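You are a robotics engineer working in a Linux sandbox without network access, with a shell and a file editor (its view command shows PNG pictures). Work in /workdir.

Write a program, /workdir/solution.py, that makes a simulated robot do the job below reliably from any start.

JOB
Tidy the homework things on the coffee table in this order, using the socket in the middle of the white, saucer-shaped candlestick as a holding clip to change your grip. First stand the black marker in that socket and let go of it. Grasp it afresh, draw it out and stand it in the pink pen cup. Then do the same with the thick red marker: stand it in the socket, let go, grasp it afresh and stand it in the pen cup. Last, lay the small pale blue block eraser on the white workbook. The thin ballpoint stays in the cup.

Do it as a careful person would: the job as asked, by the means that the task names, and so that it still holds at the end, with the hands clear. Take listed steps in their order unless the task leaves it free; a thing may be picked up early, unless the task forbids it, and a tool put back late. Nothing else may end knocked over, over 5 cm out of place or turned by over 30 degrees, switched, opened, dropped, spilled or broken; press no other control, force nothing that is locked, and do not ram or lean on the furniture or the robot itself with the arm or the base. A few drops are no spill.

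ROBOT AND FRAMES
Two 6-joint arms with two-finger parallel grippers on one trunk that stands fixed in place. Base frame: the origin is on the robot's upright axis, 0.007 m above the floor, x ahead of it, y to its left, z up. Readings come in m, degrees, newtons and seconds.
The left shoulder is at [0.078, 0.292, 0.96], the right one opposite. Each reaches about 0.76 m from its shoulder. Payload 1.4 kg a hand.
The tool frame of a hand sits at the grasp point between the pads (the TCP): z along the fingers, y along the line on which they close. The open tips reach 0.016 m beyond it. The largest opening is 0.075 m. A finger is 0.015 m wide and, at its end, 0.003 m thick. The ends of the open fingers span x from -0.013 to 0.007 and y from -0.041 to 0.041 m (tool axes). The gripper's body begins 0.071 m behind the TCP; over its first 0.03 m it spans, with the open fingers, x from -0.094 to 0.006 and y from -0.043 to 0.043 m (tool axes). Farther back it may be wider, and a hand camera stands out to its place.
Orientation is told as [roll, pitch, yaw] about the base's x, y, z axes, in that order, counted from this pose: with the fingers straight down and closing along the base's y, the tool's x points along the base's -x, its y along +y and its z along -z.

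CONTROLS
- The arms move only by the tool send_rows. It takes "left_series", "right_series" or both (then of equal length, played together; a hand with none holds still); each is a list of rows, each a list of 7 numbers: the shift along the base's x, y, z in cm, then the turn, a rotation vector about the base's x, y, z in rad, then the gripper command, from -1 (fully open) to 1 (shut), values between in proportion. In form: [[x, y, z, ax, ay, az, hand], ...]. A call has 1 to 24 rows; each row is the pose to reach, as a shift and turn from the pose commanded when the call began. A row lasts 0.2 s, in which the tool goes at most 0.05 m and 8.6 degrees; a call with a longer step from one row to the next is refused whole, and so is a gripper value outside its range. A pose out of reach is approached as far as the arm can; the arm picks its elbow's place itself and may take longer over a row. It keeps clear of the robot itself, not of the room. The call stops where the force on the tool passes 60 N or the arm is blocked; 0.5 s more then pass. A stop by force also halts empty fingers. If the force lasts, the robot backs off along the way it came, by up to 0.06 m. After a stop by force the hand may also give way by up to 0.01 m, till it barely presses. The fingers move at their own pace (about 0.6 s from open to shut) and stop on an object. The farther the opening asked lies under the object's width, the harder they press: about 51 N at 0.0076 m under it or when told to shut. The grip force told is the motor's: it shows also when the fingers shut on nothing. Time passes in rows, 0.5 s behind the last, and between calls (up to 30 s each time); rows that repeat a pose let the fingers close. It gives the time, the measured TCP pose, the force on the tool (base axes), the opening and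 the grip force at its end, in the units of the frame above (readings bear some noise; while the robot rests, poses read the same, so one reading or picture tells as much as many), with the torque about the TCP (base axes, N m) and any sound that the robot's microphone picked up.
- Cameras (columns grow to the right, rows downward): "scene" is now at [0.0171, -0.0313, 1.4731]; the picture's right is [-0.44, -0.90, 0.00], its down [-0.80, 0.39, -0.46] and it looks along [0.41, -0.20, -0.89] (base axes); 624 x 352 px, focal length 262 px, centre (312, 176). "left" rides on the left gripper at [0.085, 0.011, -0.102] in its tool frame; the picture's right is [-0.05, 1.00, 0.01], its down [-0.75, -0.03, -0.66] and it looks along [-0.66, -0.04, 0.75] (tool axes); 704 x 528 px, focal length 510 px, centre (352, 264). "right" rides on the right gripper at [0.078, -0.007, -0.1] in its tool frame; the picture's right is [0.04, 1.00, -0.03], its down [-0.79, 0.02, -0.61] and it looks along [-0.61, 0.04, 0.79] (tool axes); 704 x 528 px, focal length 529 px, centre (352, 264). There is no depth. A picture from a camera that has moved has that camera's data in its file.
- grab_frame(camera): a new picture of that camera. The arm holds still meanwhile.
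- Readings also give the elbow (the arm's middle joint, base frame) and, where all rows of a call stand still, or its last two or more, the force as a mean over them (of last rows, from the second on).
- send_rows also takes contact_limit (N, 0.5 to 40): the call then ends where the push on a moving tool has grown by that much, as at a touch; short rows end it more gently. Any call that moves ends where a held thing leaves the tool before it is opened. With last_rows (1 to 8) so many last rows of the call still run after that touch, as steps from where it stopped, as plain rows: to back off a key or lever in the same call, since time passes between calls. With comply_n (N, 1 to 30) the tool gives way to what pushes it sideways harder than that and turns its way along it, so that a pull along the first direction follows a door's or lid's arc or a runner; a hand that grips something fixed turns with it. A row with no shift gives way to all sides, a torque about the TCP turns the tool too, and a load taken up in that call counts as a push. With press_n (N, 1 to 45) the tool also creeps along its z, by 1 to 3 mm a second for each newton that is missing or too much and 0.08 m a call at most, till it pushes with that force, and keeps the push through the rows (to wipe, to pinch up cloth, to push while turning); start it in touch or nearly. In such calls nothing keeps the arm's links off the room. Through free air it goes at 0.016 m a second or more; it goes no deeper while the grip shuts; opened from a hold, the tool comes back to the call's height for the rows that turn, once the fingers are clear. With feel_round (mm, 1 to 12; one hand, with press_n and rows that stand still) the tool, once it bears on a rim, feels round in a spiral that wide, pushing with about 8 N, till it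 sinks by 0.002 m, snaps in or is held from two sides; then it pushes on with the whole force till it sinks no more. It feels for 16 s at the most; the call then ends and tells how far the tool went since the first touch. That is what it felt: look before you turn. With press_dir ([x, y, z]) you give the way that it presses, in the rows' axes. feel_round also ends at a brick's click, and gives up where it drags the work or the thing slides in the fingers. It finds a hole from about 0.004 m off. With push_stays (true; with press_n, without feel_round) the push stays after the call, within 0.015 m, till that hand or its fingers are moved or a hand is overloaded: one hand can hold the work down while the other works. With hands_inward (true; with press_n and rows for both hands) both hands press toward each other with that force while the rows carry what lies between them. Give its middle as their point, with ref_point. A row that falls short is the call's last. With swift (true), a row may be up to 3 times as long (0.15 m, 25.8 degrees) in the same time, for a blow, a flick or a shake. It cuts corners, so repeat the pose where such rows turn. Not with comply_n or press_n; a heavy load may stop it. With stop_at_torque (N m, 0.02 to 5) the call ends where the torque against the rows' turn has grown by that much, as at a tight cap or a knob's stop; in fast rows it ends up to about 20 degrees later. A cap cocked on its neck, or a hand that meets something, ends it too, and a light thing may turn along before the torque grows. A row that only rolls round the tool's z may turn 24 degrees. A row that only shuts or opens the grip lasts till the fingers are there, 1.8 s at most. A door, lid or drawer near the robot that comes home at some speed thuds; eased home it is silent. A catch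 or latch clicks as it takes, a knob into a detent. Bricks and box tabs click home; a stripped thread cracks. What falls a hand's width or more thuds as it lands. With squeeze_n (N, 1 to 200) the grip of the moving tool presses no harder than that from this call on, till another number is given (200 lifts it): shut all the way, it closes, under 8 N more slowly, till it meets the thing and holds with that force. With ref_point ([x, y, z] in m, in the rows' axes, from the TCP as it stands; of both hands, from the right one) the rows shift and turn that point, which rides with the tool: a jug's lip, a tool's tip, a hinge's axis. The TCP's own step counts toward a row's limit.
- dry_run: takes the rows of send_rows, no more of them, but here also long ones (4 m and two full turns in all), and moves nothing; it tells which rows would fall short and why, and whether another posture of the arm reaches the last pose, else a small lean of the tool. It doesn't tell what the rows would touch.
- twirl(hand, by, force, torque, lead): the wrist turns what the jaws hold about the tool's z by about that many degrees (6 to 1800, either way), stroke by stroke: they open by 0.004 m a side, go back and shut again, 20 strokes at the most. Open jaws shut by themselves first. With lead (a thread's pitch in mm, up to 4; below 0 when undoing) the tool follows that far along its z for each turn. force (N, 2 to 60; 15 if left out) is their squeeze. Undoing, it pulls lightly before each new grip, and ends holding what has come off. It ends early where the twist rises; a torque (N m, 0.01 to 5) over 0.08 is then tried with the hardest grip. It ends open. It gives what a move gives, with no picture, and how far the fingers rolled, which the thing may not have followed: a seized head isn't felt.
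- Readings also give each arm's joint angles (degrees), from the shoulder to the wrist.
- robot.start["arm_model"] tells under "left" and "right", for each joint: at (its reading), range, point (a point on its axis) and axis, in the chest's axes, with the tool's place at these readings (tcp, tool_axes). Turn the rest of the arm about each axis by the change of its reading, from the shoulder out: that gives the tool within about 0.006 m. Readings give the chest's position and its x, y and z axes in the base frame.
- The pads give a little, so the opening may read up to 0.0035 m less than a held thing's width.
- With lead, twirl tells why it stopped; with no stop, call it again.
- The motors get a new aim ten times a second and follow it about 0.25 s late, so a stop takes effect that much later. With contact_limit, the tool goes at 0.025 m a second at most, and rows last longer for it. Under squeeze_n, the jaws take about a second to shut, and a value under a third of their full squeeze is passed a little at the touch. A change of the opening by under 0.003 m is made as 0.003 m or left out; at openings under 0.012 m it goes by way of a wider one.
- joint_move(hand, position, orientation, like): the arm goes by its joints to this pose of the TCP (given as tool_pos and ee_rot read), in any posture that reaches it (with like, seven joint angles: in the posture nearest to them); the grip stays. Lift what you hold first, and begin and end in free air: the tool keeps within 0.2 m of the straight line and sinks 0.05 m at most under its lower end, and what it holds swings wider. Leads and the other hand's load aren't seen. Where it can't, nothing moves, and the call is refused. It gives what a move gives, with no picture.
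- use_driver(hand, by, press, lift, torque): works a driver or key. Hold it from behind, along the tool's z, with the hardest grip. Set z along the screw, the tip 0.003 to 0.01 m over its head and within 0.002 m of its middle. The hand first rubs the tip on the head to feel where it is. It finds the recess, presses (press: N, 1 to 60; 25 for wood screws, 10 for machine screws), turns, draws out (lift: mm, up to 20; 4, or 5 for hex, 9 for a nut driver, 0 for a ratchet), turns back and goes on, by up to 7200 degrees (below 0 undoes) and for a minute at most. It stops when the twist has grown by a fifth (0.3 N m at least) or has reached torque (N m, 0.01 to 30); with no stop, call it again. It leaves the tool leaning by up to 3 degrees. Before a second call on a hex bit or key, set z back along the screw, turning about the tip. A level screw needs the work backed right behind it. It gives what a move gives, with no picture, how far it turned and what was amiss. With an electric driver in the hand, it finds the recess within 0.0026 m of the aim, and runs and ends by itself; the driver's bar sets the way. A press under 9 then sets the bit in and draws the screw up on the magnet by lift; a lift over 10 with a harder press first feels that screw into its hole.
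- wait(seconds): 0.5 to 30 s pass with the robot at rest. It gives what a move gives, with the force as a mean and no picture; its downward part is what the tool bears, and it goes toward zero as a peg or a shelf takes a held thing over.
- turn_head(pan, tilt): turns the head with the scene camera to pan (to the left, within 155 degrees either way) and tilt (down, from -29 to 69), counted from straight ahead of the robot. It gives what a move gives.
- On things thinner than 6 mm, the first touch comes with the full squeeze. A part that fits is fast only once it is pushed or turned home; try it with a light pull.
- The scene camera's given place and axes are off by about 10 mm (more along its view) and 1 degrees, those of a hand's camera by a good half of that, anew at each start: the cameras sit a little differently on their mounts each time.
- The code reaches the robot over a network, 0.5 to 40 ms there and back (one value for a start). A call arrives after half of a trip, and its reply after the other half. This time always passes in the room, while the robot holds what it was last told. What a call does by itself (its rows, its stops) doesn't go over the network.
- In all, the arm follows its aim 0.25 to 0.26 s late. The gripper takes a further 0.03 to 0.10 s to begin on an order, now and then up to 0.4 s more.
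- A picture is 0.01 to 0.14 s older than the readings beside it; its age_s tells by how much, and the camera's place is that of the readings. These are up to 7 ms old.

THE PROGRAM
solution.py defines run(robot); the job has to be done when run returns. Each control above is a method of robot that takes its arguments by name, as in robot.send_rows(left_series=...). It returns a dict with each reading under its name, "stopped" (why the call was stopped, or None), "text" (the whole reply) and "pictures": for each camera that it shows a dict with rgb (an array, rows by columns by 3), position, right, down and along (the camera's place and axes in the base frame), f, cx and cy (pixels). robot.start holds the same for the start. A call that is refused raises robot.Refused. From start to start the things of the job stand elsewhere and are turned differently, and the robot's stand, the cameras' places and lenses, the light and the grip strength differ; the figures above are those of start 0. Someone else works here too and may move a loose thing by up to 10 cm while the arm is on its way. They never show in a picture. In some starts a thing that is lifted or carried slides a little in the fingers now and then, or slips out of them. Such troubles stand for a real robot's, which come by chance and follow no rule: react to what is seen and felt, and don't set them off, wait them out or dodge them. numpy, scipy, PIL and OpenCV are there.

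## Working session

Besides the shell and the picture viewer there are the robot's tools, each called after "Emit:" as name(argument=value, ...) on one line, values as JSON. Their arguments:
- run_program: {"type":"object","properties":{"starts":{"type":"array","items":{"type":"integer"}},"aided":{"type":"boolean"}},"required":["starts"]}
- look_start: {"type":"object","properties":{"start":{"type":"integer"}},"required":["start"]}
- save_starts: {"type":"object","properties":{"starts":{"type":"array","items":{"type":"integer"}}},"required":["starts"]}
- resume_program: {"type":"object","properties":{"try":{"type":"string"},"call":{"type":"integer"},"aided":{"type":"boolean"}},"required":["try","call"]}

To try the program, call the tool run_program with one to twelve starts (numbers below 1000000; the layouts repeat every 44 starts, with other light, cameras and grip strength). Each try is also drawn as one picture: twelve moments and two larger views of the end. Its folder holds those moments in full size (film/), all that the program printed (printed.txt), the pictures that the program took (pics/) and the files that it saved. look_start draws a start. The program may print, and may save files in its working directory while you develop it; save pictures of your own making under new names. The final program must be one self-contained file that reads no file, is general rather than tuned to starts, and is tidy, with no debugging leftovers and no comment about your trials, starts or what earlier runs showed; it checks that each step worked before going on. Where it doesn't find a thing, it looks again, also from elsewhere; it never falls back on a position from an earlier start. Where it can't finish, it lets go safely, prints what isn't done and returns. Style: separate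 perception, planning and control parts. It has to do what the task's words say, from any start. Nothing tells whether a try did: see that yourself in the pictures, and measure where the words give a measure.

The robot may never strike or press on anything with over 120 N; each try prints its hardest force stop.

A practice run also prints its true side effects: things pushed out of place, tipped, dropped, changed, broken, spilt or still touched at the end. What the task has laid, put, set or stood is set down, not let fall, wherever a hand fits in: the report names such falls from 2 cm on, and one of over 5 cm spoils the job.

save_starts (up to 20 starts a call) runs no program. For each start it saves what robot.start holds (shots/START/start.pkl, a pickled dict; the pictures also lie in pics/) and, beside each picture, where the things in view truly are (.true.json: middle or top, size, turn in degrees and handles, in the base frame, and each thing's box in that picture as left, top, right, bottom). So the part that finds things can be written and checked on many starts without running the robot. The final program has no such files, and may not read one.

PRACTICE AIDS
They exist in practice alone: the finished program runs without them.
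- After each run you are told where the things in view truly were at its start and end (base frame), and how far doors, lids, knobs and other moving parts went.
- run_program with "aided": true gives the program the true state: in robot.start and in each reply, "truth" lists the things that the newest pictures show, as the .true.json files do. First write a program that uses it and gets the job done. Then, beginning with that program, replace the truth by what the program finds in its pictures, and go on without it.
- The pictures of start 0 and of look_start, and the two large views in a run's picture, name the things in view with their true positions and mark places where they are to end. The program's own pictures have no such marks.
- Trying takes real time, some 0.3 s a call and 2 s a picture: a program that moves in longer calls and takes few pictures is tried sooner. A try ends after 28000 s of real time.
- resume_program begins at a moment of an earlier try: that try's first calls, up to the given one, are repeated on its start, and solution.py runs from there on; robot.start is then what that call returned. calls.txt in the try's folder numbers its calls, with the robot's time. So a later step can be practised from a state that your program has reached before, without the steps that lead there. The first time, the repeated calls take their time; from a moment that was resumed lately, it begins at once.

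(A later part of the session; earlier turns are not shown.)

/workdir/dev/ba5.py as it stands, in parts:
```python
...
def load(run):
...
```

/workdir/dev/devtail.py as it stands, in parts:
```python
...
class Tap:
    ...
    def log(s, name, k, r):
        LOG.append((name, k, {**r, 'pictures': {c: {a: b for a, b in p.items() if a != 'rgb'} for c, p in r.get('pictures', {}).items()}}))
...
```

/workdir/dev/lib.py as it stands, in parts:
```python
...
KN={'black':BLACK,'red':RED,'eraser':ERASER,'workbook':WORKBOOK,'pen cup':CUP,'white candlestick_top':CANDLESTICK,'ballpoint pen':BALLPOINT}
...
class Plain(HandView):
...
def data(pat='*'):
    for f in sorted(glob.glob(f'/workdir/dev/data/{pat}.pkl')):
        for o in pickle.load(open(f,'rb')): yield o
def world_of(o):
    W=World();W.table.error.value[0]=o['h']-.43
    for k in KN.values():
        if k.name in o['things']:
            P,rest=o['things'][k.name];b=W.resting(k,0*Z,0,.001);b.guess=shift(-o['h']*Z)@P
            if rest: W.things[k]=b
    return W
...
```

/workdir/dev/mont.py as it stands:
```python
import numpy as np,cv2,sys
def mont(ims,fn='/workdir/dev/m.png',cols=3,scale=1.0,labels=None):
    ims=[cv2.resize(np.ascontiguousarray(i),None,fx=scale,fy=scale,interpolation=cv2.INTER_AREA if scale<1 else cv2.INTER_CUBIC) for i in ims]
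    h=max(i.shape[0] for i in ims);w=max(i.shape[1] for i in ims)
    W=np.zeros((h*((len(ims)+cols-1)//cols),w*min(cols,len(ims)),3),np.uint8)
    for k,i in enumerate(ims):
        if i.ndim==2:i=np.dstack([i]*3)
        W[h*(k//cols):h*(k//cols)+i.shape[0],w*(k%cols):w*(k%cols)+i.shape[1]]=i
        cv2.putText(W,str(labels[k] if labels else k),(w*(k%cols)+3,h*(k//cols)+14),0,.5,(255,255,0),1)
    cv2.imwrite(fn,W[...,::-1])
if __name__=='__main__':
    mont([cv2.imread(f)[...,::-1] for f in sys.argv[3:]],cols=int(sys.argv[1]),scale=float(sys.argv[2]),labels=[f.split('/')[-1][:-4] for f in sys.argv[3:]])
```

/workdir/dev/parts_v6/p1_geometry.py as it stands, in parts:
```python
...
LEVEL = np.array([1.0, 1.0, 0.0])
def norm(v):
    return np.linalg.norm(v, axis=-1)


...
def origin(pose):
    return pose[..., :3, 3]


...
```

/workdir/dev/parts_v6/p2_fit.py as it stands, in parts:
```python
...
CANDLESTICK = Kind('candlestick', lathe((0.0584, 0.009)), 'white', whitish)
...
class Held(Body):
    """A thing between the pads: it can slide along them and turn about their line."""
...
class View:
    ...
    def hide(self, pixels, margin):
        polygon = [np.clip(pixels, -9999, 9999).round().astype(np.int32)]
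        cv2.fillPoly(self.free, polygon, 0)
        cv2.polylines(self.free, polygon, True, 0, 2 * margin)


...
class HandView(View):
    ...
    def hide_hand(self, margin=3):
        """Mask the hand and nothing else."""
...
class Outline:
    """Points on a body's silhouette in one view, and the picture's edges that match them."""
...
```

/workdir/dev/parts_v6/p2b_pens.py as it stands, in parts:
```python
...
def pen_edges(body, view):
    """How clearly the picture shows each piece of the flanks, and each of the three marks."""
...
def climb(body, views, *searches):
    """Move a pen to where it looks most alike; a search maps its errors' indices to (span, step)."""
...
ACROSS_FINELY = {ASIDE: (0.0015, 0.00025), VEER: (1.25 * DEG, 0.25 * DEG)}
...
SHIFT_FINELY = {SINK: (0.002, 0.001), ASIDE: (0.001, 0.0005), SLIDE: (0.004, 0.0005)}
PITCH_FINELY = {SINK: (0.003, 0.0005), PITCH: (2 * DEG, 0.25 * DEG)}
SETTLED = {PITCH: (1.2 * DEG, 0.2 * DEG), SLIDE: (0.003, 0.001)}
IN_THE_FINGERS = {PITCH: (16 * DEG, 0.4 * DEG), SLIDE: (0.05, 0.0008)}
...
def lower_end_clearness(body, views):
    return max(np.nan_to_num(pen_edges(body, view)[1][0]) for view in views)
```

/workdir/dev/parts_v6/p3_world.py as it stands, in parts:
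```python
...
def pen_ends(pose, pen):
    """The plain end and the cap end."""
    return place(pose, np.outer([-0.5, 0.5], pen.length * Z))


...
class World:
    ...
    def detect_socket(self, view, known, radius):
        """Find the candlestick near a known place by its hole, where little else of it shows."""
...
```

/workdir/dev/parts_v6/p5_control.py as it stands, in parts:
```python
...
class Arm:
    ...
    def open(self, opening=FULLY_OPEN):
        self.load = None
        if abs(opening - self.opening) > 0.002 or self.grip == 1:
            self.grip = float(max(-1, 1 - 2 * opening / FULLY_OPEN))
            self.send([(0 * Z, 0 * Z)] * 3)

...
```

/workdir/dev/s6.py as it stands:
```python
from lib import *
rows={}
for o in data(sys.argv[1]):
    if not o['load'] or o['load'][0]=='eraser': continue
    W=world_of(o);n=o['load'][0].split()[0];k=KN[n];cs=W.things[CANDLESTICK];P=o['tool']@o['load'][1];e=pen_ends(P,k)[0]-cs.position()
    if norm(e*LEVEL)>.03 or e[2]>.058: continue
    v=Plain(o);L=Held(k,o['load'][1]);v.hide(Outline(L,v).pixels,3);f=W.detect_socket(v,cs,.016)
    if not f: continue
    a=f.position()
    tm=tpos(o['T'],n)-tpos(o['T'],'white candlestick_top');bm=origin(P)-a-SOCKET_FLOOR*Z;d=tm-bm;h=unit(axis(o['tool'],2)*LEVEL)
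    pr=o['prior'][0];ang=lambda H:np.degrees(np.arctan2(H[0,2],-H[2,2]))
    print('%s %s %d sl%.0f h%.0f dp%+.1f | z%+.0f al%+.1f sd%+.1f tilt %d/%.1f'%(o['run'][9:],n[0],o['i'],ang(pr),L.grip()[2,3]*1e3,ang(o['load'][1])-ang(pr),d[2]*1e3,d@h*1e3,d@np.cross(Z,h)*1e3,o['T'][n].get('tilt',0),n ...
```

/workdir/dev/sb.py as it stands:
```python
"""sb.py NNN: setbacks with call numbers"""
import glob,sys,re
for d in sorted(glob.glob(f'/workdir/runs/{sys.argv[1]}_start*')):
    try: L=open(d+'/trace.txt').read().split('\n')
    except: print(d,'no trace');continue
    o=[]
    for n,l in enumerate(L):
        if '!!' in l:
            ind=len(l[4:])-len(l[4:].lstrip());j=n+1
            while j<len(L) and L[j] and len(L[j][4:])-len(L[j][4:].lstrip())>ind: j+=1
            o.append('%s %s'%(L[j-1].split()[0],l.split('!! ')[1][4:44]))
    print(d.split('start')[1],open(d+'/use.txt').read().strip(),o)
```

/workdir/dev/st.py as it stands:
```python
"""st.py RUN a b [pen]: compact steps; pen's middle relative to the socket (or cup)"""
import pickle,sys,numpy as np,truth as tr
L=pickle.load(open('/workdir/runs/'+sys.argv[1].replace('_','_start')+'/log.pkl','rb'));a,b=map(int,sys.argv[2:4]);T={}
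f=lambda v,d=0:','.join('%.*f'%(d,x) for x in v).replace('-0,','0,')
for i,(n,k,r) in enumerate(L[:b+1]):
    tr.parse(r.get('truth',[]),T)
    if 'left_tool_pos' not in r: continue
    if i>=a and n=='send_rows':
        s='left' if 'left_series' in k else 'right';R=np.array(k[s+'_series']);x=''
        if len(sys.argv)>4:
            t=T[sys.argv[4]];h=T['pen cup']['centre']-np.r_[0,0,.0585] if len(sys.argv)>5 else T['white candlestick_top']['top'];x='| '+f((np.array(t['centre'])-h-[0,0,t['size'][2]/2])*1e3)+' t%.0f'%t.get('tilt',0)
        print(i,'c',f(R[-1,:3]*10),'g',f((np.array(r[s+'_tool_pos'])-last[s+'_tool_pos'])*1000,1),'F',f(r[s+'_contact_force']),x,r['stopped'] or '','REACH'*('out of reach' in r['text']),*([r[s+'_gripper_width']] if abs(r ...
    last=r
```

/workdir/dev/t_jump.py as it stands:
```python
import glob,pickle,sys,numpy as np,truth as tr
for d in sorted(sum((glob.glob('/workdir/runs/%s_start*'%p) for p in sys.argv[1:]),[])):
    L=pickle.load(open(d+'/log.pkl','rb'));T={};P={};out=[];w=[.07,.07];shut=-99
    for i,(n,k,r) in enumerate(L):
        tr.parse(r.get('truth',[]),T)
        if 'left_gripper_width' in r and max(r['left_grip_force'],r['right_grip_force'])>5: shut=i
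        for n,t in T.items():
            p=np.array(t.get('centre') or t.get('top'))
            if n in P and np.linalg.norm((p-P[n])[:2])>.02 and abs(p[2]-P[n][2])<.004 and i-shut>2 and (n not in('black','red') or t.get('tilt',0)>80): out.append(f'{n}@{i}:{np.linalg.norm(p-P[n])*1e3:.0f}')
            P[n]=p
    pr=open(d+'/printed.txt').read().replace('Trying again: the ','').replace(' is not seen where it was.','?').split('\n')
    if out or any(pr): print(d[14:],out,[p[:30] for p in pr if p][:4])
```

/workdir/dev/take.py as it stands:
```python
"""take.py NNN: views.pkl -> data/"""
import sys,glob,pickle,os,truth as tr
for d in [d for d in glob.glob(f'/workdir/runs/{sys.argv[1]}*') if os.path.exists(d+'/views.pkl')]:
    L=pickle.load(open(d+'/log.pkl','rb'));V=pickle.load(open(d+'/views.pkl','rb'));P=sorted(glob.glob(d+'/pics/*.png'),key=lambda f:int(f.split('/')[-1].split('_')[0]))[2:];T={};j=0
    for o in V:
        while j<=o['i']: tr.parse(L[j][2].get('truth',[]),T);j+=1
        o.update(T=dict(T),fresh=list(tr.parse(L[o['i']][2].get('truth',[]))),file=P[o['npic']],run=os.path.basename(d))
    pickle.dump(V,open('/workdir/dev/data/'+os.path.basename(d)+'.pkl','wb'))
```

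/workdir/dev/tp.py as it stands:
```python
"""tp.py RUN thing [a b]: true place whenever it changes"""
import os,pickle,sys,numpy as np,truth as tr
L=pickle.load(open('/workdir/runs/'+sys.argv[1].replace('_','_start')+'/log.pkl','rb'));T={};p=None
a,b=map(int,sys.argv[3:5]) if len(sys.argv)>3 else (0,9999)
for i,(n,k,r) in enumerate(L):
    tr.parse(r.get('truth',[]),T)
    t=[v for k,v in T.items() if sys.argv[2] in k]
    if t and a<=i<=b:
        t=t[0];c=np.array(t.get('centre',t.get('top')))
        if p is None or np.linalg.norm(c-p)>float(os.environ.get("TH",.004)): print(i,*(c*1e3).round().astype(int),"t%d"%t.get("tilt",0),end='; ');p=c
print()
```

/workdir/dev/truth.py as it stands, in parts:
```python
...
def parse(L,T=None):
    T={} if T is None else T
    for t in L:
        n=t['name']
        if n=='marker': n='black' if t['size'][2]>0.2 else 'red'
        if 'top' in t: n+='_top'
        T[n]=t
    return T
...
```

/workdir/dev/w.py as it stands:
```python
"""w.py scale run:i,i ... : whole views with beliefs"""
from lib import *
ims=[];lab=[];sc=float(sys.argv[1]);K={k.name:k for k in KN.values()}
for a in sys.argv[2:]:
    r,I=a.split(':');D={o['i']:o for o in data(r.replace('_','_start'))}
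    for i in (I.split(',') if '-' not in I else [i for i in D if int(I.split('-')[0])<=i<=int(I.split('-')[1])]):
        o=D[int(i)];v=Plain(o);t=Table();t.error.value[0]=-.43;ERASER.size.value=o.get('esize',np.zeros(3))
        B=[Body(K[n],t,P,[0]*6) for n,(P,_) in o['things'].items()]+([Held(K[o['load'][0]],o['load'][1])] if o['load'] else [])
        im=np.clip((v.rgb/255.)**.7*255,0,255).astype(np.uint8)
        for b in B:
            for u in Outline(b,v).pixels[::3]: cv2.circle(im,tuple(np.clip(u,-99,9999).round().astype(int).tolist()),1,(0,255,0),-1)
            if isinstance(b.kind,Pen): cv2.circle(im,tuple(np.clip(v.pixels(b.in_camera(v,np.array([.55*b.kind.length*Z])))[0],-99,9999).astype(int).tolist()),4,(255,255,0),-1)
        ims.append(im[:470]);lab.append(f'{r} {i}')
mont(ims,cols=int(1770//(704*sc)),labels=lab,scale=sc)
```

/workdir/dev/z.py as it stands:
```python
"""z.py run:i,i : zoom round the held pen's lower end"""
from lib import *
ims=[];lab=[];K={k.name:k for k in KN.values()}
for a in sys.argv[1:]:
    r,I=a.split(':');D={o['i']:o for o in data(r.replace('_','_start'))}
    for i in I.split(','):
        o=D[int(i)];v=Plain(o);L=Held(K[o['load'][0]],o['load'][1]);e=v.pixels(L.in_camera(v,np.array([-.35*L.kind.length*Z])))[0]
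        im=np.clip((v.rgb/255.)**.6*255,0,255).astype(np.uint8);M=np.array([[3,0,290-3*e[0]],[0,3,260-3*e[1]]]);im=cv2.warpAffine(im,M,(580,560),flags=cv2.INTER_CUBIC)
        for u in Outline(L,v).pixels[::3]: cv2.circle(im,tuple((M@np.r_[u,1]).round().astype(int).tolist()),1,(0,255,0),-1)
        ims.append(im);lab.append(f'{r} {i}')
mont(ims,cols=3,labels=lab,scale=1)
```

Emit:
run_program(starts=[440,485,530,576,621,666,712,758,803,848,894,943], aided=true)

```text
start 440: the program ran to its end; ended at 567 s after 312 calls; force stops 0; side effects: none; picture: runs/022_start440/film.png
truly, at the start (base frame, m): marker middle [0.348, -0.032, 0.421], turned -89.0 degrees; white candlestick top [0.485, 0.196, 0.419], turned 1.0 degrees; marker middle [0.345, -0.057, 0.421], turned -89.0 degrees; eraser middle [0.364, 0.125, 0.427], turned -179.0 degrees; workbook middle [0.501, -0.283, 0.421], turned -35.0 degrees; ballpoint pen middle [0.497, 0.015, 0.5], turned 113.0 degrees; pen cup middle [0.515, 0.023, 0.476], turned 114.0 degrees; enamel candlestick middle [0.498, 0.196, 0.431], turned 1.0 degrees; coffee table middle [0.496, 0.056, 0.204], turned -91.0 degrees
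truly, at the end (base frame, m): marker middle [0.536, 0.039, 0.521], turned -172.0 degrees; white candlestick top [0.485, 0.196, 0.419], turned 1.0 degrees; marker middle [0.506, 0.04, 0.506], turned -8.0 degrees; eraser middle [0.505, -0.285, 0.441], turned 134.0 degrees; workbook middle [0.504, -0.282, 0.421], turned -35.0 degrees
Trying again: the eraser is not seen where it was.

start 485: the program ran to its end; ended at 582 s after 345 calls; force stops 0; side effects: none; picture: runs/022_start485/film.png
truly, at the start (base frame, m): marker middle [0.292, -0.146, 0.448], turned -84.0 degrees; white candlestick top [0.416, 0.093, 0.446], turned 16.0 degrees; marker middle [0.277, -0.124, 0.448], turned -84.0 degrees; eraser middle [0.321, 0.049, 0.453], turned -20.0 degrees; workbook middle [0.541, -0.413, 0.448], turned 17.0 degrees; ballpoint pen middle [0.43, -0.046, 0.527], turned -11.0 degrees; pen cup middle [0.427, -0.066, 0.503], turned -11.0 degrees; enamel candlestick middle [0.428, 0.097, 0.458], turned 16.0 degrees; coffee table middle [0.436, -0.04, 0.221], turned -86.0 degrees
truly, at the end (base frame, m): marker middle [0.415, -0.061, 0.552], turned 146.0 degrees; white candlestick top [0.415, 0.094, 0.446], turned 16.0 degrees; marker middle [0.438, -0.065, 0.537], turned 68.0 degrees; eraser middle [0.543, -0.412, 0.467], turned -93.0 degrees; workbook middle [0.541, -0.413, 0.448], turned 17.0 degrees
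Trying again: the fingers did not shut on the black marker.

start 530: the program ran to its end; ended at 528 s after 316 calls; force stops 0; side effects: none; picture: runs/022_start530/film.png
truly, at the start (base frame, m): marker middle [0.399, -0.133, 0.461], turned -92.0 degrees; white candlestick top [0.563, 0.141, 0.459], turned -2.0 degrees; marker middle [0.396, -0.063, 0.461], turned -92.0 degrees; eraser middle [0.424, 0.029, 0.467], turned 142.0 degrees; workbook middle [0.615, -0.333, 0.46], turned 170.0 degrees; enamel candlestick middle [0.576, 0.14, 0.471], turned -2.0 degrees; ballpoint pen middle [0.601, -0.042, 0.54], turned -75.0 degrees; pen cup middle [0.582, -0.048, 0.516], turned -74.0 degrees; coffee table middle [0.567, 0.001, 0.231], turned -93.0 degrees
truly, at the end (base frame, m): marker middle [0.565, -0.025, 0.563], turned -30.0 degrees; white candlestick top [0.567, 0.142, 0.459], turned -2.0 degrees; marker middle [0.576, -0.047, 0.55], turned 44.0 degrees; eraser middle [0.618, -0.334, 0.481], turned 80.0 degrees; workbook middle [0.615, -0.333, 0.46], turned 170.0 degrees

start 576: the program ran to its end; ended at 537 s after 314 calls; force stops 0; side effects: none; picture: runs/022_start576/film.png
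truly, at the start (base frame, m): marker middle [0.386, -0.055, 0.431], turned -87.0 degrees; white candlestick top [0.517, 0.179, 0.429], turned 3.0 degrees; pen cup top [0.545, 0.02, 0.428], turned -87.0 degrees; marker middle [0.383, -0.079, 0.431], turned -87.0 degrees; eraser middle [0.348, 0.008, 0.438], turned 151.0 degrees; workbook middle [0.561, -0.257, 0.431], turned 170.0 degrees; ballpoint pen middle [0.564, 0.022, 0.51], turned -88.0 degrees; pen cup middle [0.545, 0.02, 0.486], turned -87.0 degrees; enamel candlestick middle [0.529, 0.179, 0.441], turned 3.0 degrees; coffee table middle [0.532, 0.039, 0.212], turned -89.0 degrees
truly, at the end (base frame, m): marker middle [0.54, 0.05, 0.535], turned 77.0 degrees; white candlestick top [0.518, 0.179, 0.429], turned 3.0 degrees; marker middle [0.556, 0.027, 0.52], turned 134.0 degrees; eraser middle [0.564, -0.254, 0.452], turned 100.0 degrees; workbook middle [0.563, -0.256, 0.431], turned 169.0 degrees
Trying again: the black marker slipped out of the fingers.

start 621: the program ran to its end; ended at 623 s after 357 calls; force stops 0; side effects: none; picture: runs/022_start621/film.png
truly, at the start (base frame, m): marker middle [0.325, 0.062, 0.429], turned -88.0 degrees; white candlestick top [0.457, 0.294, 0.427], turned 2.0 degrees; marker middle [0.323, 0.038, 0.429], turned -88.0 degrees; eraser middle [0.354, 0.241, 0.434], turned -16.0 degrees; workbook middle [0.49, -0.188, 0.428], turned -149.0 degrees; enamel candlestick middle [0.469, 0.294, 0.439], turned 2.0 degrees; ballpoint pen middle [0.503, 0.137, 0.508], turned -88.0 degrees; pen cup middle [0.484, 0.135, 0.484], turned -88.0 degrees; glass middle [0.617, 0.527, 0.486], turned -88.0 degrees; coffee table middle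 [0.471, 0.154, 0.211], turned -89.0 degrees
truly, at the end (base frame, m): marker middle [0.481, 0.123, 0.533], turned 97.0 degrees; white candlestick top [0.458, 0.294, 0.427], turned 2.0 degrees; pen cup top [0.484, 0.135, 0.425], turned -88.0 degrees; marker middle [0.48, 0.146, 0.518], turned -173.0 degrees; eraser middle [0.491, -0.186, 0.448], turned 0.0 degrees; workbook middle [0.49, -0.188, 0.428], turned -149.0 degrees
Trying again: the black marker is not seen where it was.
Trying again: the black marker is not to be found.

start 666: the program ran to its end; ended at 500 s after 288 calls; force stops 0; side effects: none; picture: runs/022_start666/film.png
truly, at the start (base frame, m): marker middle [0.316, -0.034, 0.455], turned -90.0 degrees; white candlestick top [0.472, 0.246, 0.453], turned 0.0 degrees; marker middle [0.311, 0.036, 0.455], turned -90.0 degrees; eraser middle [0.385, 0.084, 0.461], turned -72.0 degrees; workbook middle [0.577, -0.269, 0.455], turned 173.0 degrees; ballpoint pen middle [0.518, 0.095, 0.534], turned -40.0 degrees; enamel candlestick middle [0.484, 0.246, 0.465], turned 0.0 degrees; pen cup middle [0.506, 0.079, 0.51], turned -39.0 degrees; coffee table middle [0.48, 0.106, 0.223], turned -91.0 degrees; glass middle [0.651, 0.497, 0.513], turned -90.0 degrees
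truly, at the end (base frame, m): marker middle [0.524, 0.063, 0.553], turned 174.0 degrees; white candlestick top [0.473, 0.246, 0.453], turned 0.0 degrees; marker middle [0.496, 0.087, 0.544], turned -68.0 degrees; eraser middle [0.579, -0.27, 0.475], turned -117.0 degrees; workbook middle [0.577, -0.269, 0.455], turned 173.0 degrees; round speaker pairing button middle [0.181, -0.813, 0.476], slid to -0.0 (shut 0.0, open 0.002)
truly, parts that move: round speaker pairing button slides from 0 (shut) to 2 (open) mm: -0 at the start, -0 to -0 on the way, -0 at the end
Trying again: the red marker is not seen where it was.

start 712: the program ran to its end; ended at 633 s after 415 calls; force stops 0; side effects: none; picture: runs/022_start712/film.png
truly, at the start (base frame, m): marker middle [0.413, -0.077, 0.427], turned -89.0 degrees; white candlestick top [0.549, 0.15, 0.424], turned 1.0 degrees; marker middle [0.41, -0.102, 0.427], turned -89.0 degrees; eraser middle [0.426, 0.057, 0.433], turned -45.0 degrees; workbook middle [0.566, -0.33, 0.426], turned 39.0 degrees; ballpoint pen middle [0.597, -0.031, 0.506], turned -89.0 degrees; enamel candlestick middle [0.561, 0.15, 0.437], turned 1.0 degrees; pen cup middle [0.577, -0.032, 0.482], turned -88.0 degrees
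truly, at the end (base frame, m): marker middle [0.58, 0.0, 0.53], turned -18.0 degrees; white candlestick top [0.551, 0.148, 0.424], turned 1.0 degrees; marker middle [0.563, -0.025, 0.511], turned 63.0 degrees; eraser middle [0.57, -0.329, 0.447], turned -91.0 degrees; workbook middle [0.567, -0.33, 0.426], turned 39.0 degrees

start 758: the program ran to its end; ended at 586 s after 343 calls; force stops 0; side effects: none; picture: runs/022_start758/film.png
truly, at the start (base frame, m): marker middle [0.419, -0.103, 0.45], turned -97.0 degrees; white candlestick top [0.59, 0.109, 0.448], turned -7.0 degrees; marker middle [0.41, -0.079, 0.45], turned -97.0 degrees; eraser middle [0.398, 0.092, 0.455], turned 129.0 degrees; workbook middle [0.566, -0.342, 0.45], turned -177.0 degrees; ballpoint pen middle [0.587, -0.087, 0.529], turned 107.0 degrees; pen cup middle [0.606, -0.08, 0.505], turned 108.0 degrees; enamel candlestick middle [0.603, 0.108, 0.46], turned -7.0 degrees; coffee table middle [0.582, -0.031, 0.225], turned -98.0 degrees
truly, at the end (base frame, m): marker middle [0.589, -0.061, 0.549], turned -162.0 degrees; white candlestick top [0.579, 0.108, 0.448], turned -7.0 degrees; marker middle [0.58, -0.086, 0.539], turned 26.0 degrees; eraser middle [0.568, -0.339, 0.469], turned 73.0 degrees; workbook middle [0.567, -0.342, 0.45], turned -177.0 degrees
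Trying again: the fingers did not shut on the black marker.

start 803: the program ran to its end; ended at 415 s after 270 calls; force stops 0; side effects: none; picture: runs/022_start803/film.png
truly, at the start (base frame, m): marker middle [0.287, 0.138, 0.457], turned -86.0 degrees; white candlestick top [0.415, 0.381, 0.454], turned 4.0 degrees; marker middle [0.273, 0.16, 0.457], turned -86.0 degrees; eraser middle [0.35, 0.259, 0.463], turned 112.0 degrees; workbook middle [0.47, -0.067, 0.456], turned -172.0 degrees; enamel candlestick middle [0.428, 0.382, 0.467], turned 4.0 degrees; ballpoint pen middle [0.467, 0.225, 0.536], turned -86.0 degrees; pen cup middle [0.448, 0.223, 0.512], turned -86.0 degrees; coffee table middle [0.434, 0.242, 0.229], turned -87.0 degrees; glass middle [0.573, 0.637, 0.514], turned -86.0 degrees
truly, at the end (base frame, m): marker middle [0.45, 0.236, 0.561], turned 113.0 degrees; white candlestick top [0.418, 0.379, 0.454], turned 4.0 degrees; marker middle [0.453, 0.203, 0.543], turned -98.0 degrees; eraser middle [0.474, -0.069, 0.477], turned 59.0 degrees; workbook middle [0.471, -0.068, 0.456], turned -172.0 degrees; enamel candlestick middle [0.43, 0.38, 0.467], turned 4.0 degrees; glass middle [0.573, 0.637, 0.514], turned -86.0 degrees
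Trying again: the black marker is not seen where it was.

start 848: the program ran to its end; ended at 581 s after 332 calls; force stops 0; side effects: none; picture: runs/022_start848/film.png
truly, at the start (base frame, m): marker middle [0.332, -0.032, 0.43], turned -84.0 degrees; white candlestick top [0.45, 0.21, 0.428], turned 6.0 degrees; marker middle [0.331, -0.056, 0.43], turned -84.0 degrees; eraser middle [0.27, 0.144, 0.436], turned 57.0 degrees; workbook middle [0.587, -0.269, 0.43], turned -15.0 degrees; ballpoint pen middle [0.455, 0.041, 0.509], turned 72.0 degrees; enamel candlestick middle [0.463, 0.211, 0.44], turned 6.0 degrees; pen cup middle [0.474, 0.036, 0.485], turned 73.0 degrees; coffee table middle [0.473, 0.071, 0.209], turned -85.0 degrees; glass middle [0.597, 0.458, 0.488], turned -84.0 degrees
truly, at the end (base frame, m): marker middle [0.473, 0.047, 0.534], turned -170.0 degrees; white candlestick top [0.449, 0.21, 0.428], turned 6.0 degrees; marker middle [0.471, 0.025, 0.519], turned 18.0 degrees; eraser middle [0.591, -0.267, 0.45], turned -65.0 degrees; workbook middle [0.587, -0.269, 0.43], turned -15.0 degrees

start 894: the program ran to its end; ended at 557 s after 343 calls; force stops 0; side effects: none; picture: runs/022_start894/film.png
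truly, at the start (base frame, m): marker middle [0.373, -0.021, 0.446], turned -96.0 degrees; white candlestick top [0.54, 0.192, 0.444], turned -6.0 degrees; marker middle [0.363, 0.002, 0.446], turned -96.0 degrees; eraser middle [0.418, 0.163, 0.451], turned -81.0 degrees; workbook middle [0.601, -0.212, 0.445], turned 94.0 degrees; ballpoint pen middle [0.529, 0.003, 0.525], turned 128.0 degrees; enamel candlestick middle [0.552, 0.191, 0.456], turned -6.0 degrees; pen cup middle [0.544, 0.016, 0.501], turned 129.0 degrees; coffee table middle [0.533, 0.052, 0.223], turned -98.0 degrees
truly, at the end (base frame, m): marker middle [0.517, 0.004, 0.548], turned 33.0 degrees; white candlestick top [0.542, 0.191, 0.444], turned -6.0 degrees; pen cup top [0.544, 0.016, 0.442], turned 129.0 degrees; marker middle [0.537, 0.04, 0.534], turned -7.0 degrees; eraser middle [0.605, -0.211, 0.465], turned 104.0 degrees; workbook middle [0.601, -0.212, 0.445], turned 94.0 degrees
Trying again: the fingers did not shut on the red marker.

start 943: the program ran to its end; ended at 544 s after 355 calls; force stops 0; side effects: none; picture: runs/022_start943/film.png
truly, at the start (base frame, m): marker middle [0.284, 0.011, 0.451], turned -89.0 degrees; white candlestick top [0.434, 0.292, 0.449], turned 1.0 degrees; marker middle [0.278, 0.08, 0.451], turned -89.0 degrees; eraser middle [0.268, 0.136, 0.456], turned -25.0 degrees; workbook middle [0.406, -0.169, 0.451], turned -159.0 degrees; ballpoint pen middle [0.477, 0.133, 0.531], turned -90.0 degrees; pen cup middle [0.457, 0.132, 0.507], turned -89.0 degrees; enamel candlestick middle [0.446, 0.292, 0.461], turned 1.0 degrees; coffee table middle [0.445, 0.152, 0.223], turned -91.0 degrees; glass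 middle [0.607, 0.539, 0.509], turned -89.0 degrees
truly, at the end (base frame, m): marker middle [0.457, 0.103, 0.554], turned 59.0 degrees; white candlestick top [0.43, 0.302, 0.449], turned -16.0 degrees; marker middle [0.47, 0.11, 0.539], turned -131.0 degrees; eraser middle [0.407, -0.168, 0.47], turned -69.0 degrees; workbook middle [0.406, -0.169, 0.451], turned -159.0 degrees; glass middle [0.607, 0.539, 0.509], turned -89.0 degrees
```

```bash
cd /workdir/dev && export OMP_NUM_THREADS=1 && python3 take.py 022 >/dev/null; python3 sb.py 022; python3 t_jump.py 022 | cut -c1-70; python3 - <<'E'
import pickle,truth as tr,numpy as np
for s in(943,758):
  L=pickle.load(open(f'/workdir/runs/022_start{s}/log.pkl','rb'));T={};last=None
  for i,(n,k,r) in enumerate(L):
    tr.parse(r.get('truth',[]),T);t=T['white candlestick_top'];c=np.r_[np.array(t['top'][:2])*1e3,t['yaw']]
    if last is None or abs(c-last).max()>1.5: print(i,c,end='; ');last=c
  print()
E
```

```text
440 353 MB 41 s ['270 eraser is not seen where it was']
485 360 MB 44 s ['60 fingers did not shut on the black marker', '60 fingers did not shut on the black marker']
530 340 MB 34 s []
576 347 MB 34 s ['67 black marker slipped out of the fingers', '67 black marker slipped out of the fingers']
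621 384 MB 54 s ['59 black marker is not seen where it was', '88 black marker is not to be found', '88 black marker is not to be found']
666 346 MB 36 s ['145 red marker is not seen where it was']
712 344 MB 43 s []
758 342 MB 39 s ['61 fingers did not shut on the black marker', '61 fingers did not shut on the black marker']
803 373 MB 34 s ['36 black marker is not seen where it was']
848 348 MB 36 s []
894 347 MB 37 s ['163 fingers did not shut on the red marker', '163 fingers did not shut on the red marker']
943 364 MB 33 s []
022_start440 [] ['eraser?']
022_start485 ['black@49:64'] ['fingers did not shut on the bl']
022_start576 [] ['black marker slipped out of th']
022_start621 ['black@58:89'] ['black marker?', 'black marker is not to
022_start666 ['red@144:97'] ['red marker?']
022_start712 ['black@56:30'] []
022_start758 ['black@54:81'] ['fingers did not shut on the bl']
022_start803 ['black@34:75'] ['black marker?']
022_start894 ['red@156:89'] ['fingers did not shut on the re']
0 [434. 292.   1.]; 92 [437. 294.   1.]; 134 [439. 296.   1.]; 145 [441. 298.   1.]; 168 [430. 303. -16.]; 
0 [590. 109.  -7.]; 137 [588. 110.  -7.]; 141 [586. 110.  -7.]; 233 [584. 110.  -7.]; 237 [582. 110.  -7.]; 239 [580. 110.  -7.]; 266 [579. 108.  -7.]; 
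```

```bash
cd /workdir/dev && export OMP_NUM_THREADS=1 && python3 ev.py 022_943 60 200; python3 st.py 022_943 158 172 black; echo; python3 ev.py 022_485 44 62; python3 tp.py 022_485 black 40 62; python3 ev.py 022_758 48 62; python3 tp.py 022_758 black 40 62;  python3 ev.py 022_894 150 164; python3 tp.py 022_894 red 140 164; python3 ev.py 022_576 45 75; python3 tp.py 022_576 black 40 75; python3 ev.py 022_712 45 300; python3 w.py 0.6 022_485:47-53 022_758:48-55 022_894:150-158 022_576:45-60
```

```text
61 grasp(left black); 66 mh(black:0.00) 0.46 t6; 69 mh(black:0.00) 0.51 t6; 72 mh(black:0.00) 0.41 t5; 74 td(left lean0)>0.0077; 84 td(left lean0)>0.0086; 95 td(left lean0)>0.0075; 106 td(left lean0)>0.0084; 117 td(left lean0)>0.0071; 127 td(left lean0)>0.0080; 138 td(left lean0)>0.0087; 157 td(left lean0)>0.0034; 171 ds(black cs) 0.69 t27; 177 ds(bp cup) 0.74; 177 plan_regrasp(black)>0.0117 left; 184 grasp(left black); 191 mh(black:0.00) 0.64 t2; 193 td(left lean3)>-0.0014; 
158 c -1,0,-2 g -0.9,-0.6,-1.6 F 0,1,4 | -7,-8,17 t5  
159 c 0,0,-4 g 0.3,-0.4,-4.3 F -1,2,2 | -6,-8,13 t5  
160 c 0,0,-3 g -1.2,1.0,-3.5 F -1,1,3 | -7,-7,9 t5  
161 c 0,0,-3 g 1.5,-0.6,-3.1 F 0,0,4 | -6,-8,6 t5  
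162 c 0,0,-3 g -0.7,0.4,-2.6 F -1,0,4 | -7,-8,4 t5  
163 c 0,0,-3 g -0.5,-0.1,-2.7 F -2,1,2 | -7,-8,2 t5  
164 c 0,0,-3 g 1.0,-0.8,-1.3 F 0,2,4 | -6,-8,1 t6  
165 c 0,0,-3 g 0.8,0.0,-0.5 F -1,0,6 | -5,-8,1 t6  
166 c 0,0,0 g 0.4,0.0,0.6 F -1,0,0 | -30,-31,-9 t27   0.0749
167 c -22,-46,44 g -29.0,-39.1,35.0 F 1,0,-2 | -30,-31,-9 t27  
168 c -43,-24,67 g -38.9,-28.5,71.5 F 0,2,2 | -37,-21,-8 t27  
170 c 73,9,-12 g 75.7,5.9,-11.4 F -5,3,4 | -37,-21,-8 t27  
172 c 31,-120,34 g 24.2,-111.5,27.1 F 0,1,-0 | -37,-21,-8 t27  

44 ds(bp cup) 0.78; 44 advance_marker(black) !! the fingers did not shut on the black; 48 plan_pick(black)>-0.0073 right; 48 plan_relay(black)>0.0065 right; 54 td(right 0.0080)>-0.0011; 60 grasp(right black) !! the fingers did not shut on the black; 
40 292 -146 448 t90; 49 349 -176 448 t90; 
56 td(left 0.0080)>-0.0047; 61 grasp(left black) !! the fingers did not shut on the black; 
40 419 -103 450 t90; 54 465 -170 450 t90; 
151 plan_pick(red)>0.0116 left; 157 td(left 0.0080)>0.0001; 163 grasp(left red) !! the fingers did not shut on the red; 
140 363 4 446 t90; 156 422 70 446 t90; 
46 ds(bp cup) 0.80; 46 advance_marker(black) !! the black slipped out of the fingers; 50 plan_pick(black)>0.0092 left; 59 td(left 0.0080)>-0.0017; 65 grasp(left black); 
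40 386 -55 431 t90; 67 386 -55 480 t90; 68 390 -49 431 t90; 
55 plan_pick(black)>0.0023 left; 55 plan_relay(black)>0.0111 right; 61 td(right 0.0080)>-0.0021; 67 grasp(right black); 71 td(right)>0.0007; 87 plan_pick(black)>0.0112 left; 96 td(left 0.0080)>0.0010; 103 grasp(left black); 108 mh(black:0.00) 0.40 t3; 111 mh(black:0.00) 0.39 t2; 115 td(left lean0)>0.0082; 125 td(left lean0)>0.0079; 136 td(left lean0)>0.0080; 147 td(left lean0)>0.0079; 159 td(left lean0)>0.0082; 178 td(left lean0)>0.0042; 193 ds(black cs) 0.66 t0; 199 ds(bp cup) 0.81; 199 plan_regrasp(black)>0.0051 left; 206 grasp(left black); 213 mh(black:0.00) 0.45 t3; 216 td(left lean3)>-0.0014; 243 ds(black cup) 0.73 t1; 243 ds(bp cup) 0.66; 248 plan_pick(red)>-0.0472 left; 248 plan_relay(red)>0.0110 right; 254 td(right 0.0080)>-0.0004; 260 grasp(right red); 264 td(right)>0.0006; 278 plan_pick(red)>0.0108 left; 287 td(left 0.0080)>0.0006; 293 grasp(left red); 298 mh(red:0.00) 0.53 t0; 
```

View /workdir/dev/m.png

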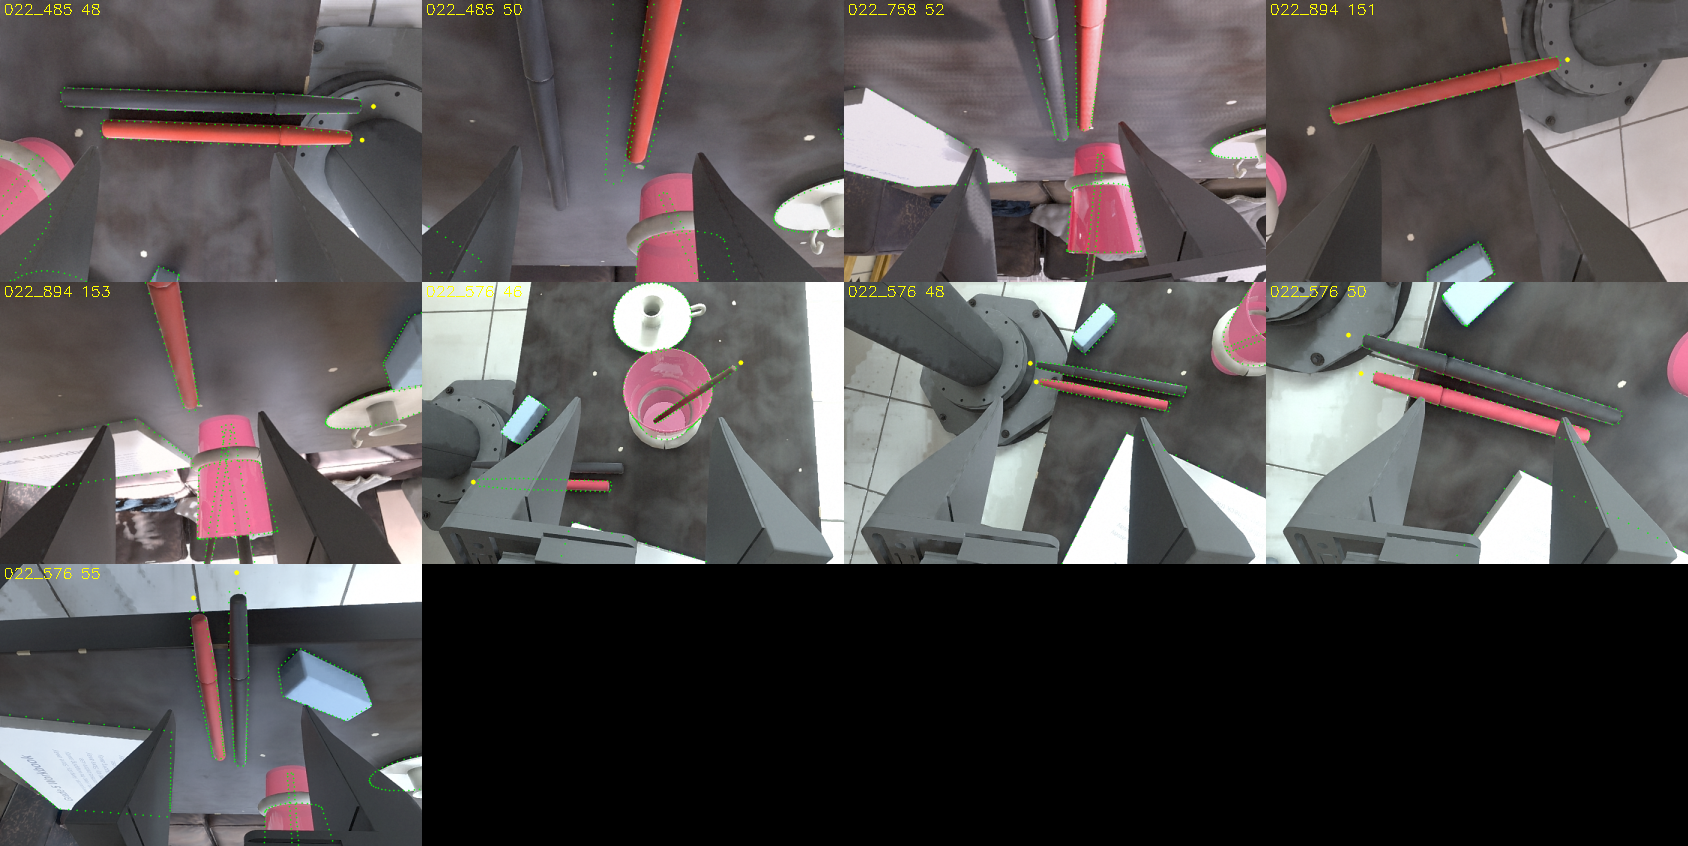

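```bash
cd /workdir/dev && export OMP_NUM_THREADS=1 && python3 s6.py '022*' | grep " b "; cat t_held.py; python3 z.py 022_943:66,69,72 022_712:108,111,114
```

```text
485 b 92 sl50 h168 dp-0.8 | z+3 al+0.0 sd-0.2 tilt 3/2.7
530 b 102 sl56 h142 dp-1.2 | z-3 al+1.0 sd+0.3 tilt 1/0.7
576 b 103 sl68 h130 dp-0.4 | z+1 al-2.2 sd-0.1 tilt 0/0.4
621 b 117 sl56 h142 dp-0.6 | z+1 al-0.9 sd-0.8 tilt 0/0.6
666 b 75 sl68 h120 dp-0.4 | z-3 al-2.0 sd-0.9 tilt 1/0.4
712 b 114 sl55 h146 dp-1.0 | z+4 al+3.2 sd+1.6 tilt 2/0.0
758 b 127 sl56 h135 dp-0.8 | z+1 al+0.8 sd+0.5 tilt 1/0.4
803 b 64 sl62 h132 dp+0.0 | z+1 al+1.0 sd-0.2 tilt 0/0.1
848 b 85 sl68 h133 dp-0.2 | z-0 al-3.8 sd-0.7 tilt 1/0.2
894 b 78 sl62 h128 dp-0.6 | z-2 al+0.4 sd+1.0 tilt 1/0.0
943 b 72 sl74 h140 dp-1.0 | z+3 al+0.2 sd-1.4 tilt 5/1.1
from lib import *
ims=[];lab=[]
for o in data(sys.argv[1] if len(sys.argv)>1 else '*'):
    if not o['load']: continue
    name=o['load'][0].split()[0]
    if name=='eraser': continue
    k=KN[name];t=o['T'].get(name);v=Plain(o);t0=time.time();L=o['load'][1]
    if (o['tool']@L)[2,2]<0: L=L@turn(np.pi*Y)
    b=Held(k,L)
    climb(b,[v],{1:(.0015,.0003),3:(1.5*DEG,.3*DEG)},{4:(12*DEG,.4*DEG),2:(.04,.001)},{1:(.001,.00025),3:(1*DEG,.25*DEG)},{0:(.002,.001),4:(2*DEG,.25*DEG),2:(.004,.0005)})
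    P=b.pose(v);fl,mk=pen_edges(b,v)
    print(o['run'][1:],o['i'],(origin(P)-offset(o)-t['centre']-Z*(o['h']-o['T']['coffee table']['foot_top_z'][1]))*1000,'tilt %.1f'%np.degrees(np.arccos(P[2,2])),t.get('tilt'),'%.2f'%b.score,fl,mk,b.error.value*[1e3,1e3,1e3,57,57,57],'%.1fs'%(time.time()-t0))
    im=draw(v,[b]);x=int(v.project(origin(P)[None])[0,0]);ims.append(im[:440,x-65:x+65]);lab.append(f"{o['run'][9:]} {o['i']}")
mont(ims,cols=8,scale=1.4,labels=lab,fn='m2.png')
```

View /workdir/dev/m.png

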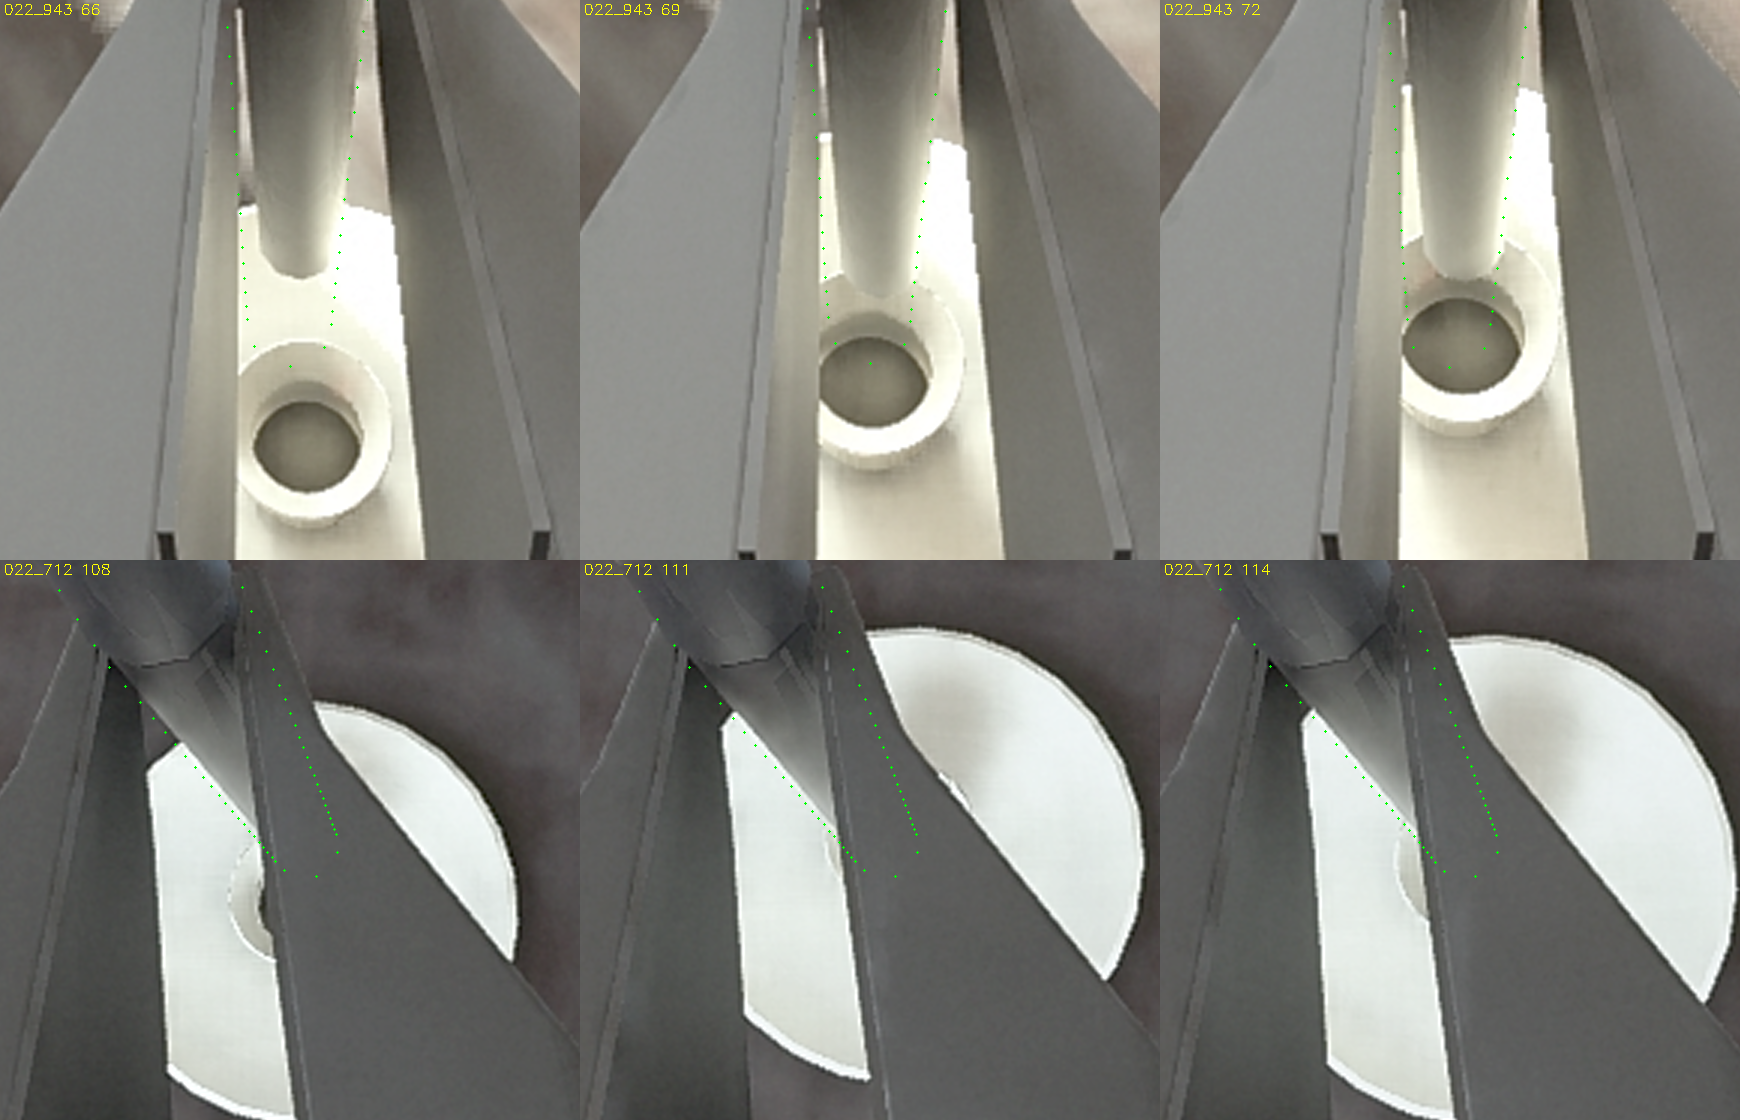

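```bash
cd /workdir/dev && export OMP_NUM_THREADS=1 && cat > t_mh.py <<'E'
from lib import *
def episodes(pat):
    cur=[]
    for o in data(pat):
        ok=o['load'] and o['load'][0]!='eraser' and 'candlestick' in o['things']
        if ok:
            k=KN[o['load'][0].split()[0]];e=pen_ends(o['tool']@o['load'][1],k)[0]-origin(o['things']['candlestick'][0]);ok=norm(e*LEVEL)<.04 and e[2]<.13
        if ok and (not cur or (cur[-1]['run']==o['run'] and cur[-1]['prior'][1]==o['prior'][1])): cur.append(o)
        else:
            if len(cur)>=3: yield cur[:3]
            cur=[o] if ok else []
def views_of(E):
    V=[]
    for o in E:
        W=world_of(o);v=Plain(o);k=KN[o['load'][0].split()[0]];v.hide(Outline(Held(k,o['load'][1]),v).pixels,3);o['hole']=W.detect_socket(v,W.things[CANDLESTICK],.016)
        v.hide_hand(margin=0)
        for edge in v.known_edges: cv2.polylines(v.free,[edge.round().astype(np.int32)],True,0,7)
        V.append(v)
    return V,k
if __name__=='__main__':
  seen=set()
  for E in episodes(sys.argv[1]):
    if (E[0]['run'],E[0]['prior'][1]) in seen: continue
    seen.add((E[0]['run'],E[0]['prior'][1]));V,k=views_of(E);H=E[0]['prior'][0]
    for n in ((1,2,3) if len(sys.argv)>2 else (3,)):
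        views=V[:n];st=climb(Held(k,H),views,ACROSS_FINELY,SETTLED,ACROSS_FINELY);sl=climb(Held(k,H),views,ACROSS_FINELY,IN_THE_FINGERS,ACROSS_FINELY,PITCH_FINELY,SHIFT_FINELY)
        f=lambda b:'%.2f e%.2f %s'%(b.score,lower_end_clearness(b,views),b.error.value[:5]*[1e3,1e3,1e3,57,57])
        print(E[0]['run'][1:3]+'_'+E[0]['run'][9:],k.name[0],E[0]['i'],f(st),'|',f(sl))
        if len(sys.argv)>2:
            for b in(st,sl): print('    ',*pen_edges(b,views[-1]))
E
python3 t_mh.py 022_start943 v | head -9; python3 t_mh.py 020_start41 v | head -9;  python3 t_mh.py 020_start61 v | tail -9; python3 tp.py 022_943 black 55 72
```

```text
22_943 b 66 0.46 e0.72 [ 0.   0.2 -3.  -0.7 -1.2] | 0.52 e0.58 [ 0.   0.2 -1.2 -0.7  2.4]
     [0.  0.5 0.3 0.7 0.5 0.7 0.6 0.7] [0.7 0.6 nan]
     [0.4 0.5 0.5 0.8 0.5 0.7 0.7 0.7] [0.6 0.7 nan]
22_943 b 66 0.42 e0.22 [ 0.   0.  -2.  -0.7  1. ] | 0.51 e0.57 [-2.5  0.  -6.  -0.7  2.1]
     [0.2 0.6 0.5 0.7 0.6 0.7 0.6 0.8] [0.2 0.5 nan]
     [0.4 0.6 0.5 0.8 0.3 0.7 0.6 0.7] [0.4 0.6 nan]
22_943 b 66 0.41 e0.22 [ 0.  0. -2. -1.  1.] | 0.48 e0.53 [ 0.   0.  -2.  -0.7  2.8]
     [0.2 0.6 0.6 0.7 0.6 0.7 0.5 0.7] [0.2 0.5 nan]
     [0.4 0.6 0.6 0.6 0.5 0.7 0.5 0.8] [0.3 0.6 nan]
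20_41 b 67 0.25 e0.35 [ 0.  -1.   1.   0.5  1.2] | 0.41 e0.49 [ 0.   0.   2.8  1.  -6.8]
     [nan 0.  nan 0.4 0.3 nan 0.2 0. ] [0.3 0.2 0.5]
     [nan nan nan 0.3 0.4 0.6 0.6 0.6] [0.5 0.4 0.4]
20_41 b 67 0.33 e0.42 [ 0.   0.  -1.  -2.2  1.2] | 0.39 e0.22 [-1.   0.2  1.  -0.7 -7.6]
     [0.8 0.  0.8 0.3 0.5 nan 0.6 0.6] [0.4 0.5 0.1]
     [nan 0.4 nan 0.4 0.7 0.7 0.4 0.5] [nan 0.5 0.6]
20_41 b 67 0.31 e0.39 [ 0.  -0.2 -3.  -2.2  1.2] | 0.35 e0.50 [ 0.   0.8  6.6 -1.2 -3.6]
     [0.8 0.1 0.8 0.6 0.4 nan 0.6 0.6] [0.1 0.4 0.2]
     [nan 0.1 nan 0.6 0.6 0.5 0.2 0.5] [0.5 0.4 nan]
20_61 r 230 0.49 e0.64 [0.  0.2 1.  0.5 0. ] | 0.49 e0.65 [0.  0.2 1.2 0.5 0. ]
     [0.7 0.7 0.8 0.8 0.7 0.4 0.8 0.7] [0.6 0.2 nan]
     [0.7 0.7 0.8 0.8 0.7 0.4 0.8 0.7] [0.6 0.2 nan]
20_61 r 230 0.42 e0.53 [ 0.   0.2  3.   0.2 -0.8] | 0.52 e0.73 [ -1.   -0.8 -13.   -0.2   4.8]
     [0.8 0.6 0.8 0.7 0.7 0.8 0.8 0.6] [0.2 0.1 nan]
     [0.6 0.6 0.6 0.8 0.6 nan 0.7 0.5] [0.7 0.6 nan]
20_61 r 230 0.39 e0.55 [ 0.   0.2  3.   0.5 -0.6] | 0.52 e0.69 [ 0.5  0.5 -9.2  0.5  5. ]
     [nan 0.7 0.8 0.7 0.8 0.9 0.7 0.7] [0.3 0.1 nan]
     [0.8 0.6 0.7 0.7 nan 0.6 0.7 0.7] [0.7 0.7 nan]
55 284 11 451 t90; 63 283 12 496 t84; 64 428 230 705 t42; 65 434 292 658 t6; 67 431 286 630 t6; 68 431 287 625 t6; 70 433 289 614 t5; 71 432 291 608 t5; 
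```

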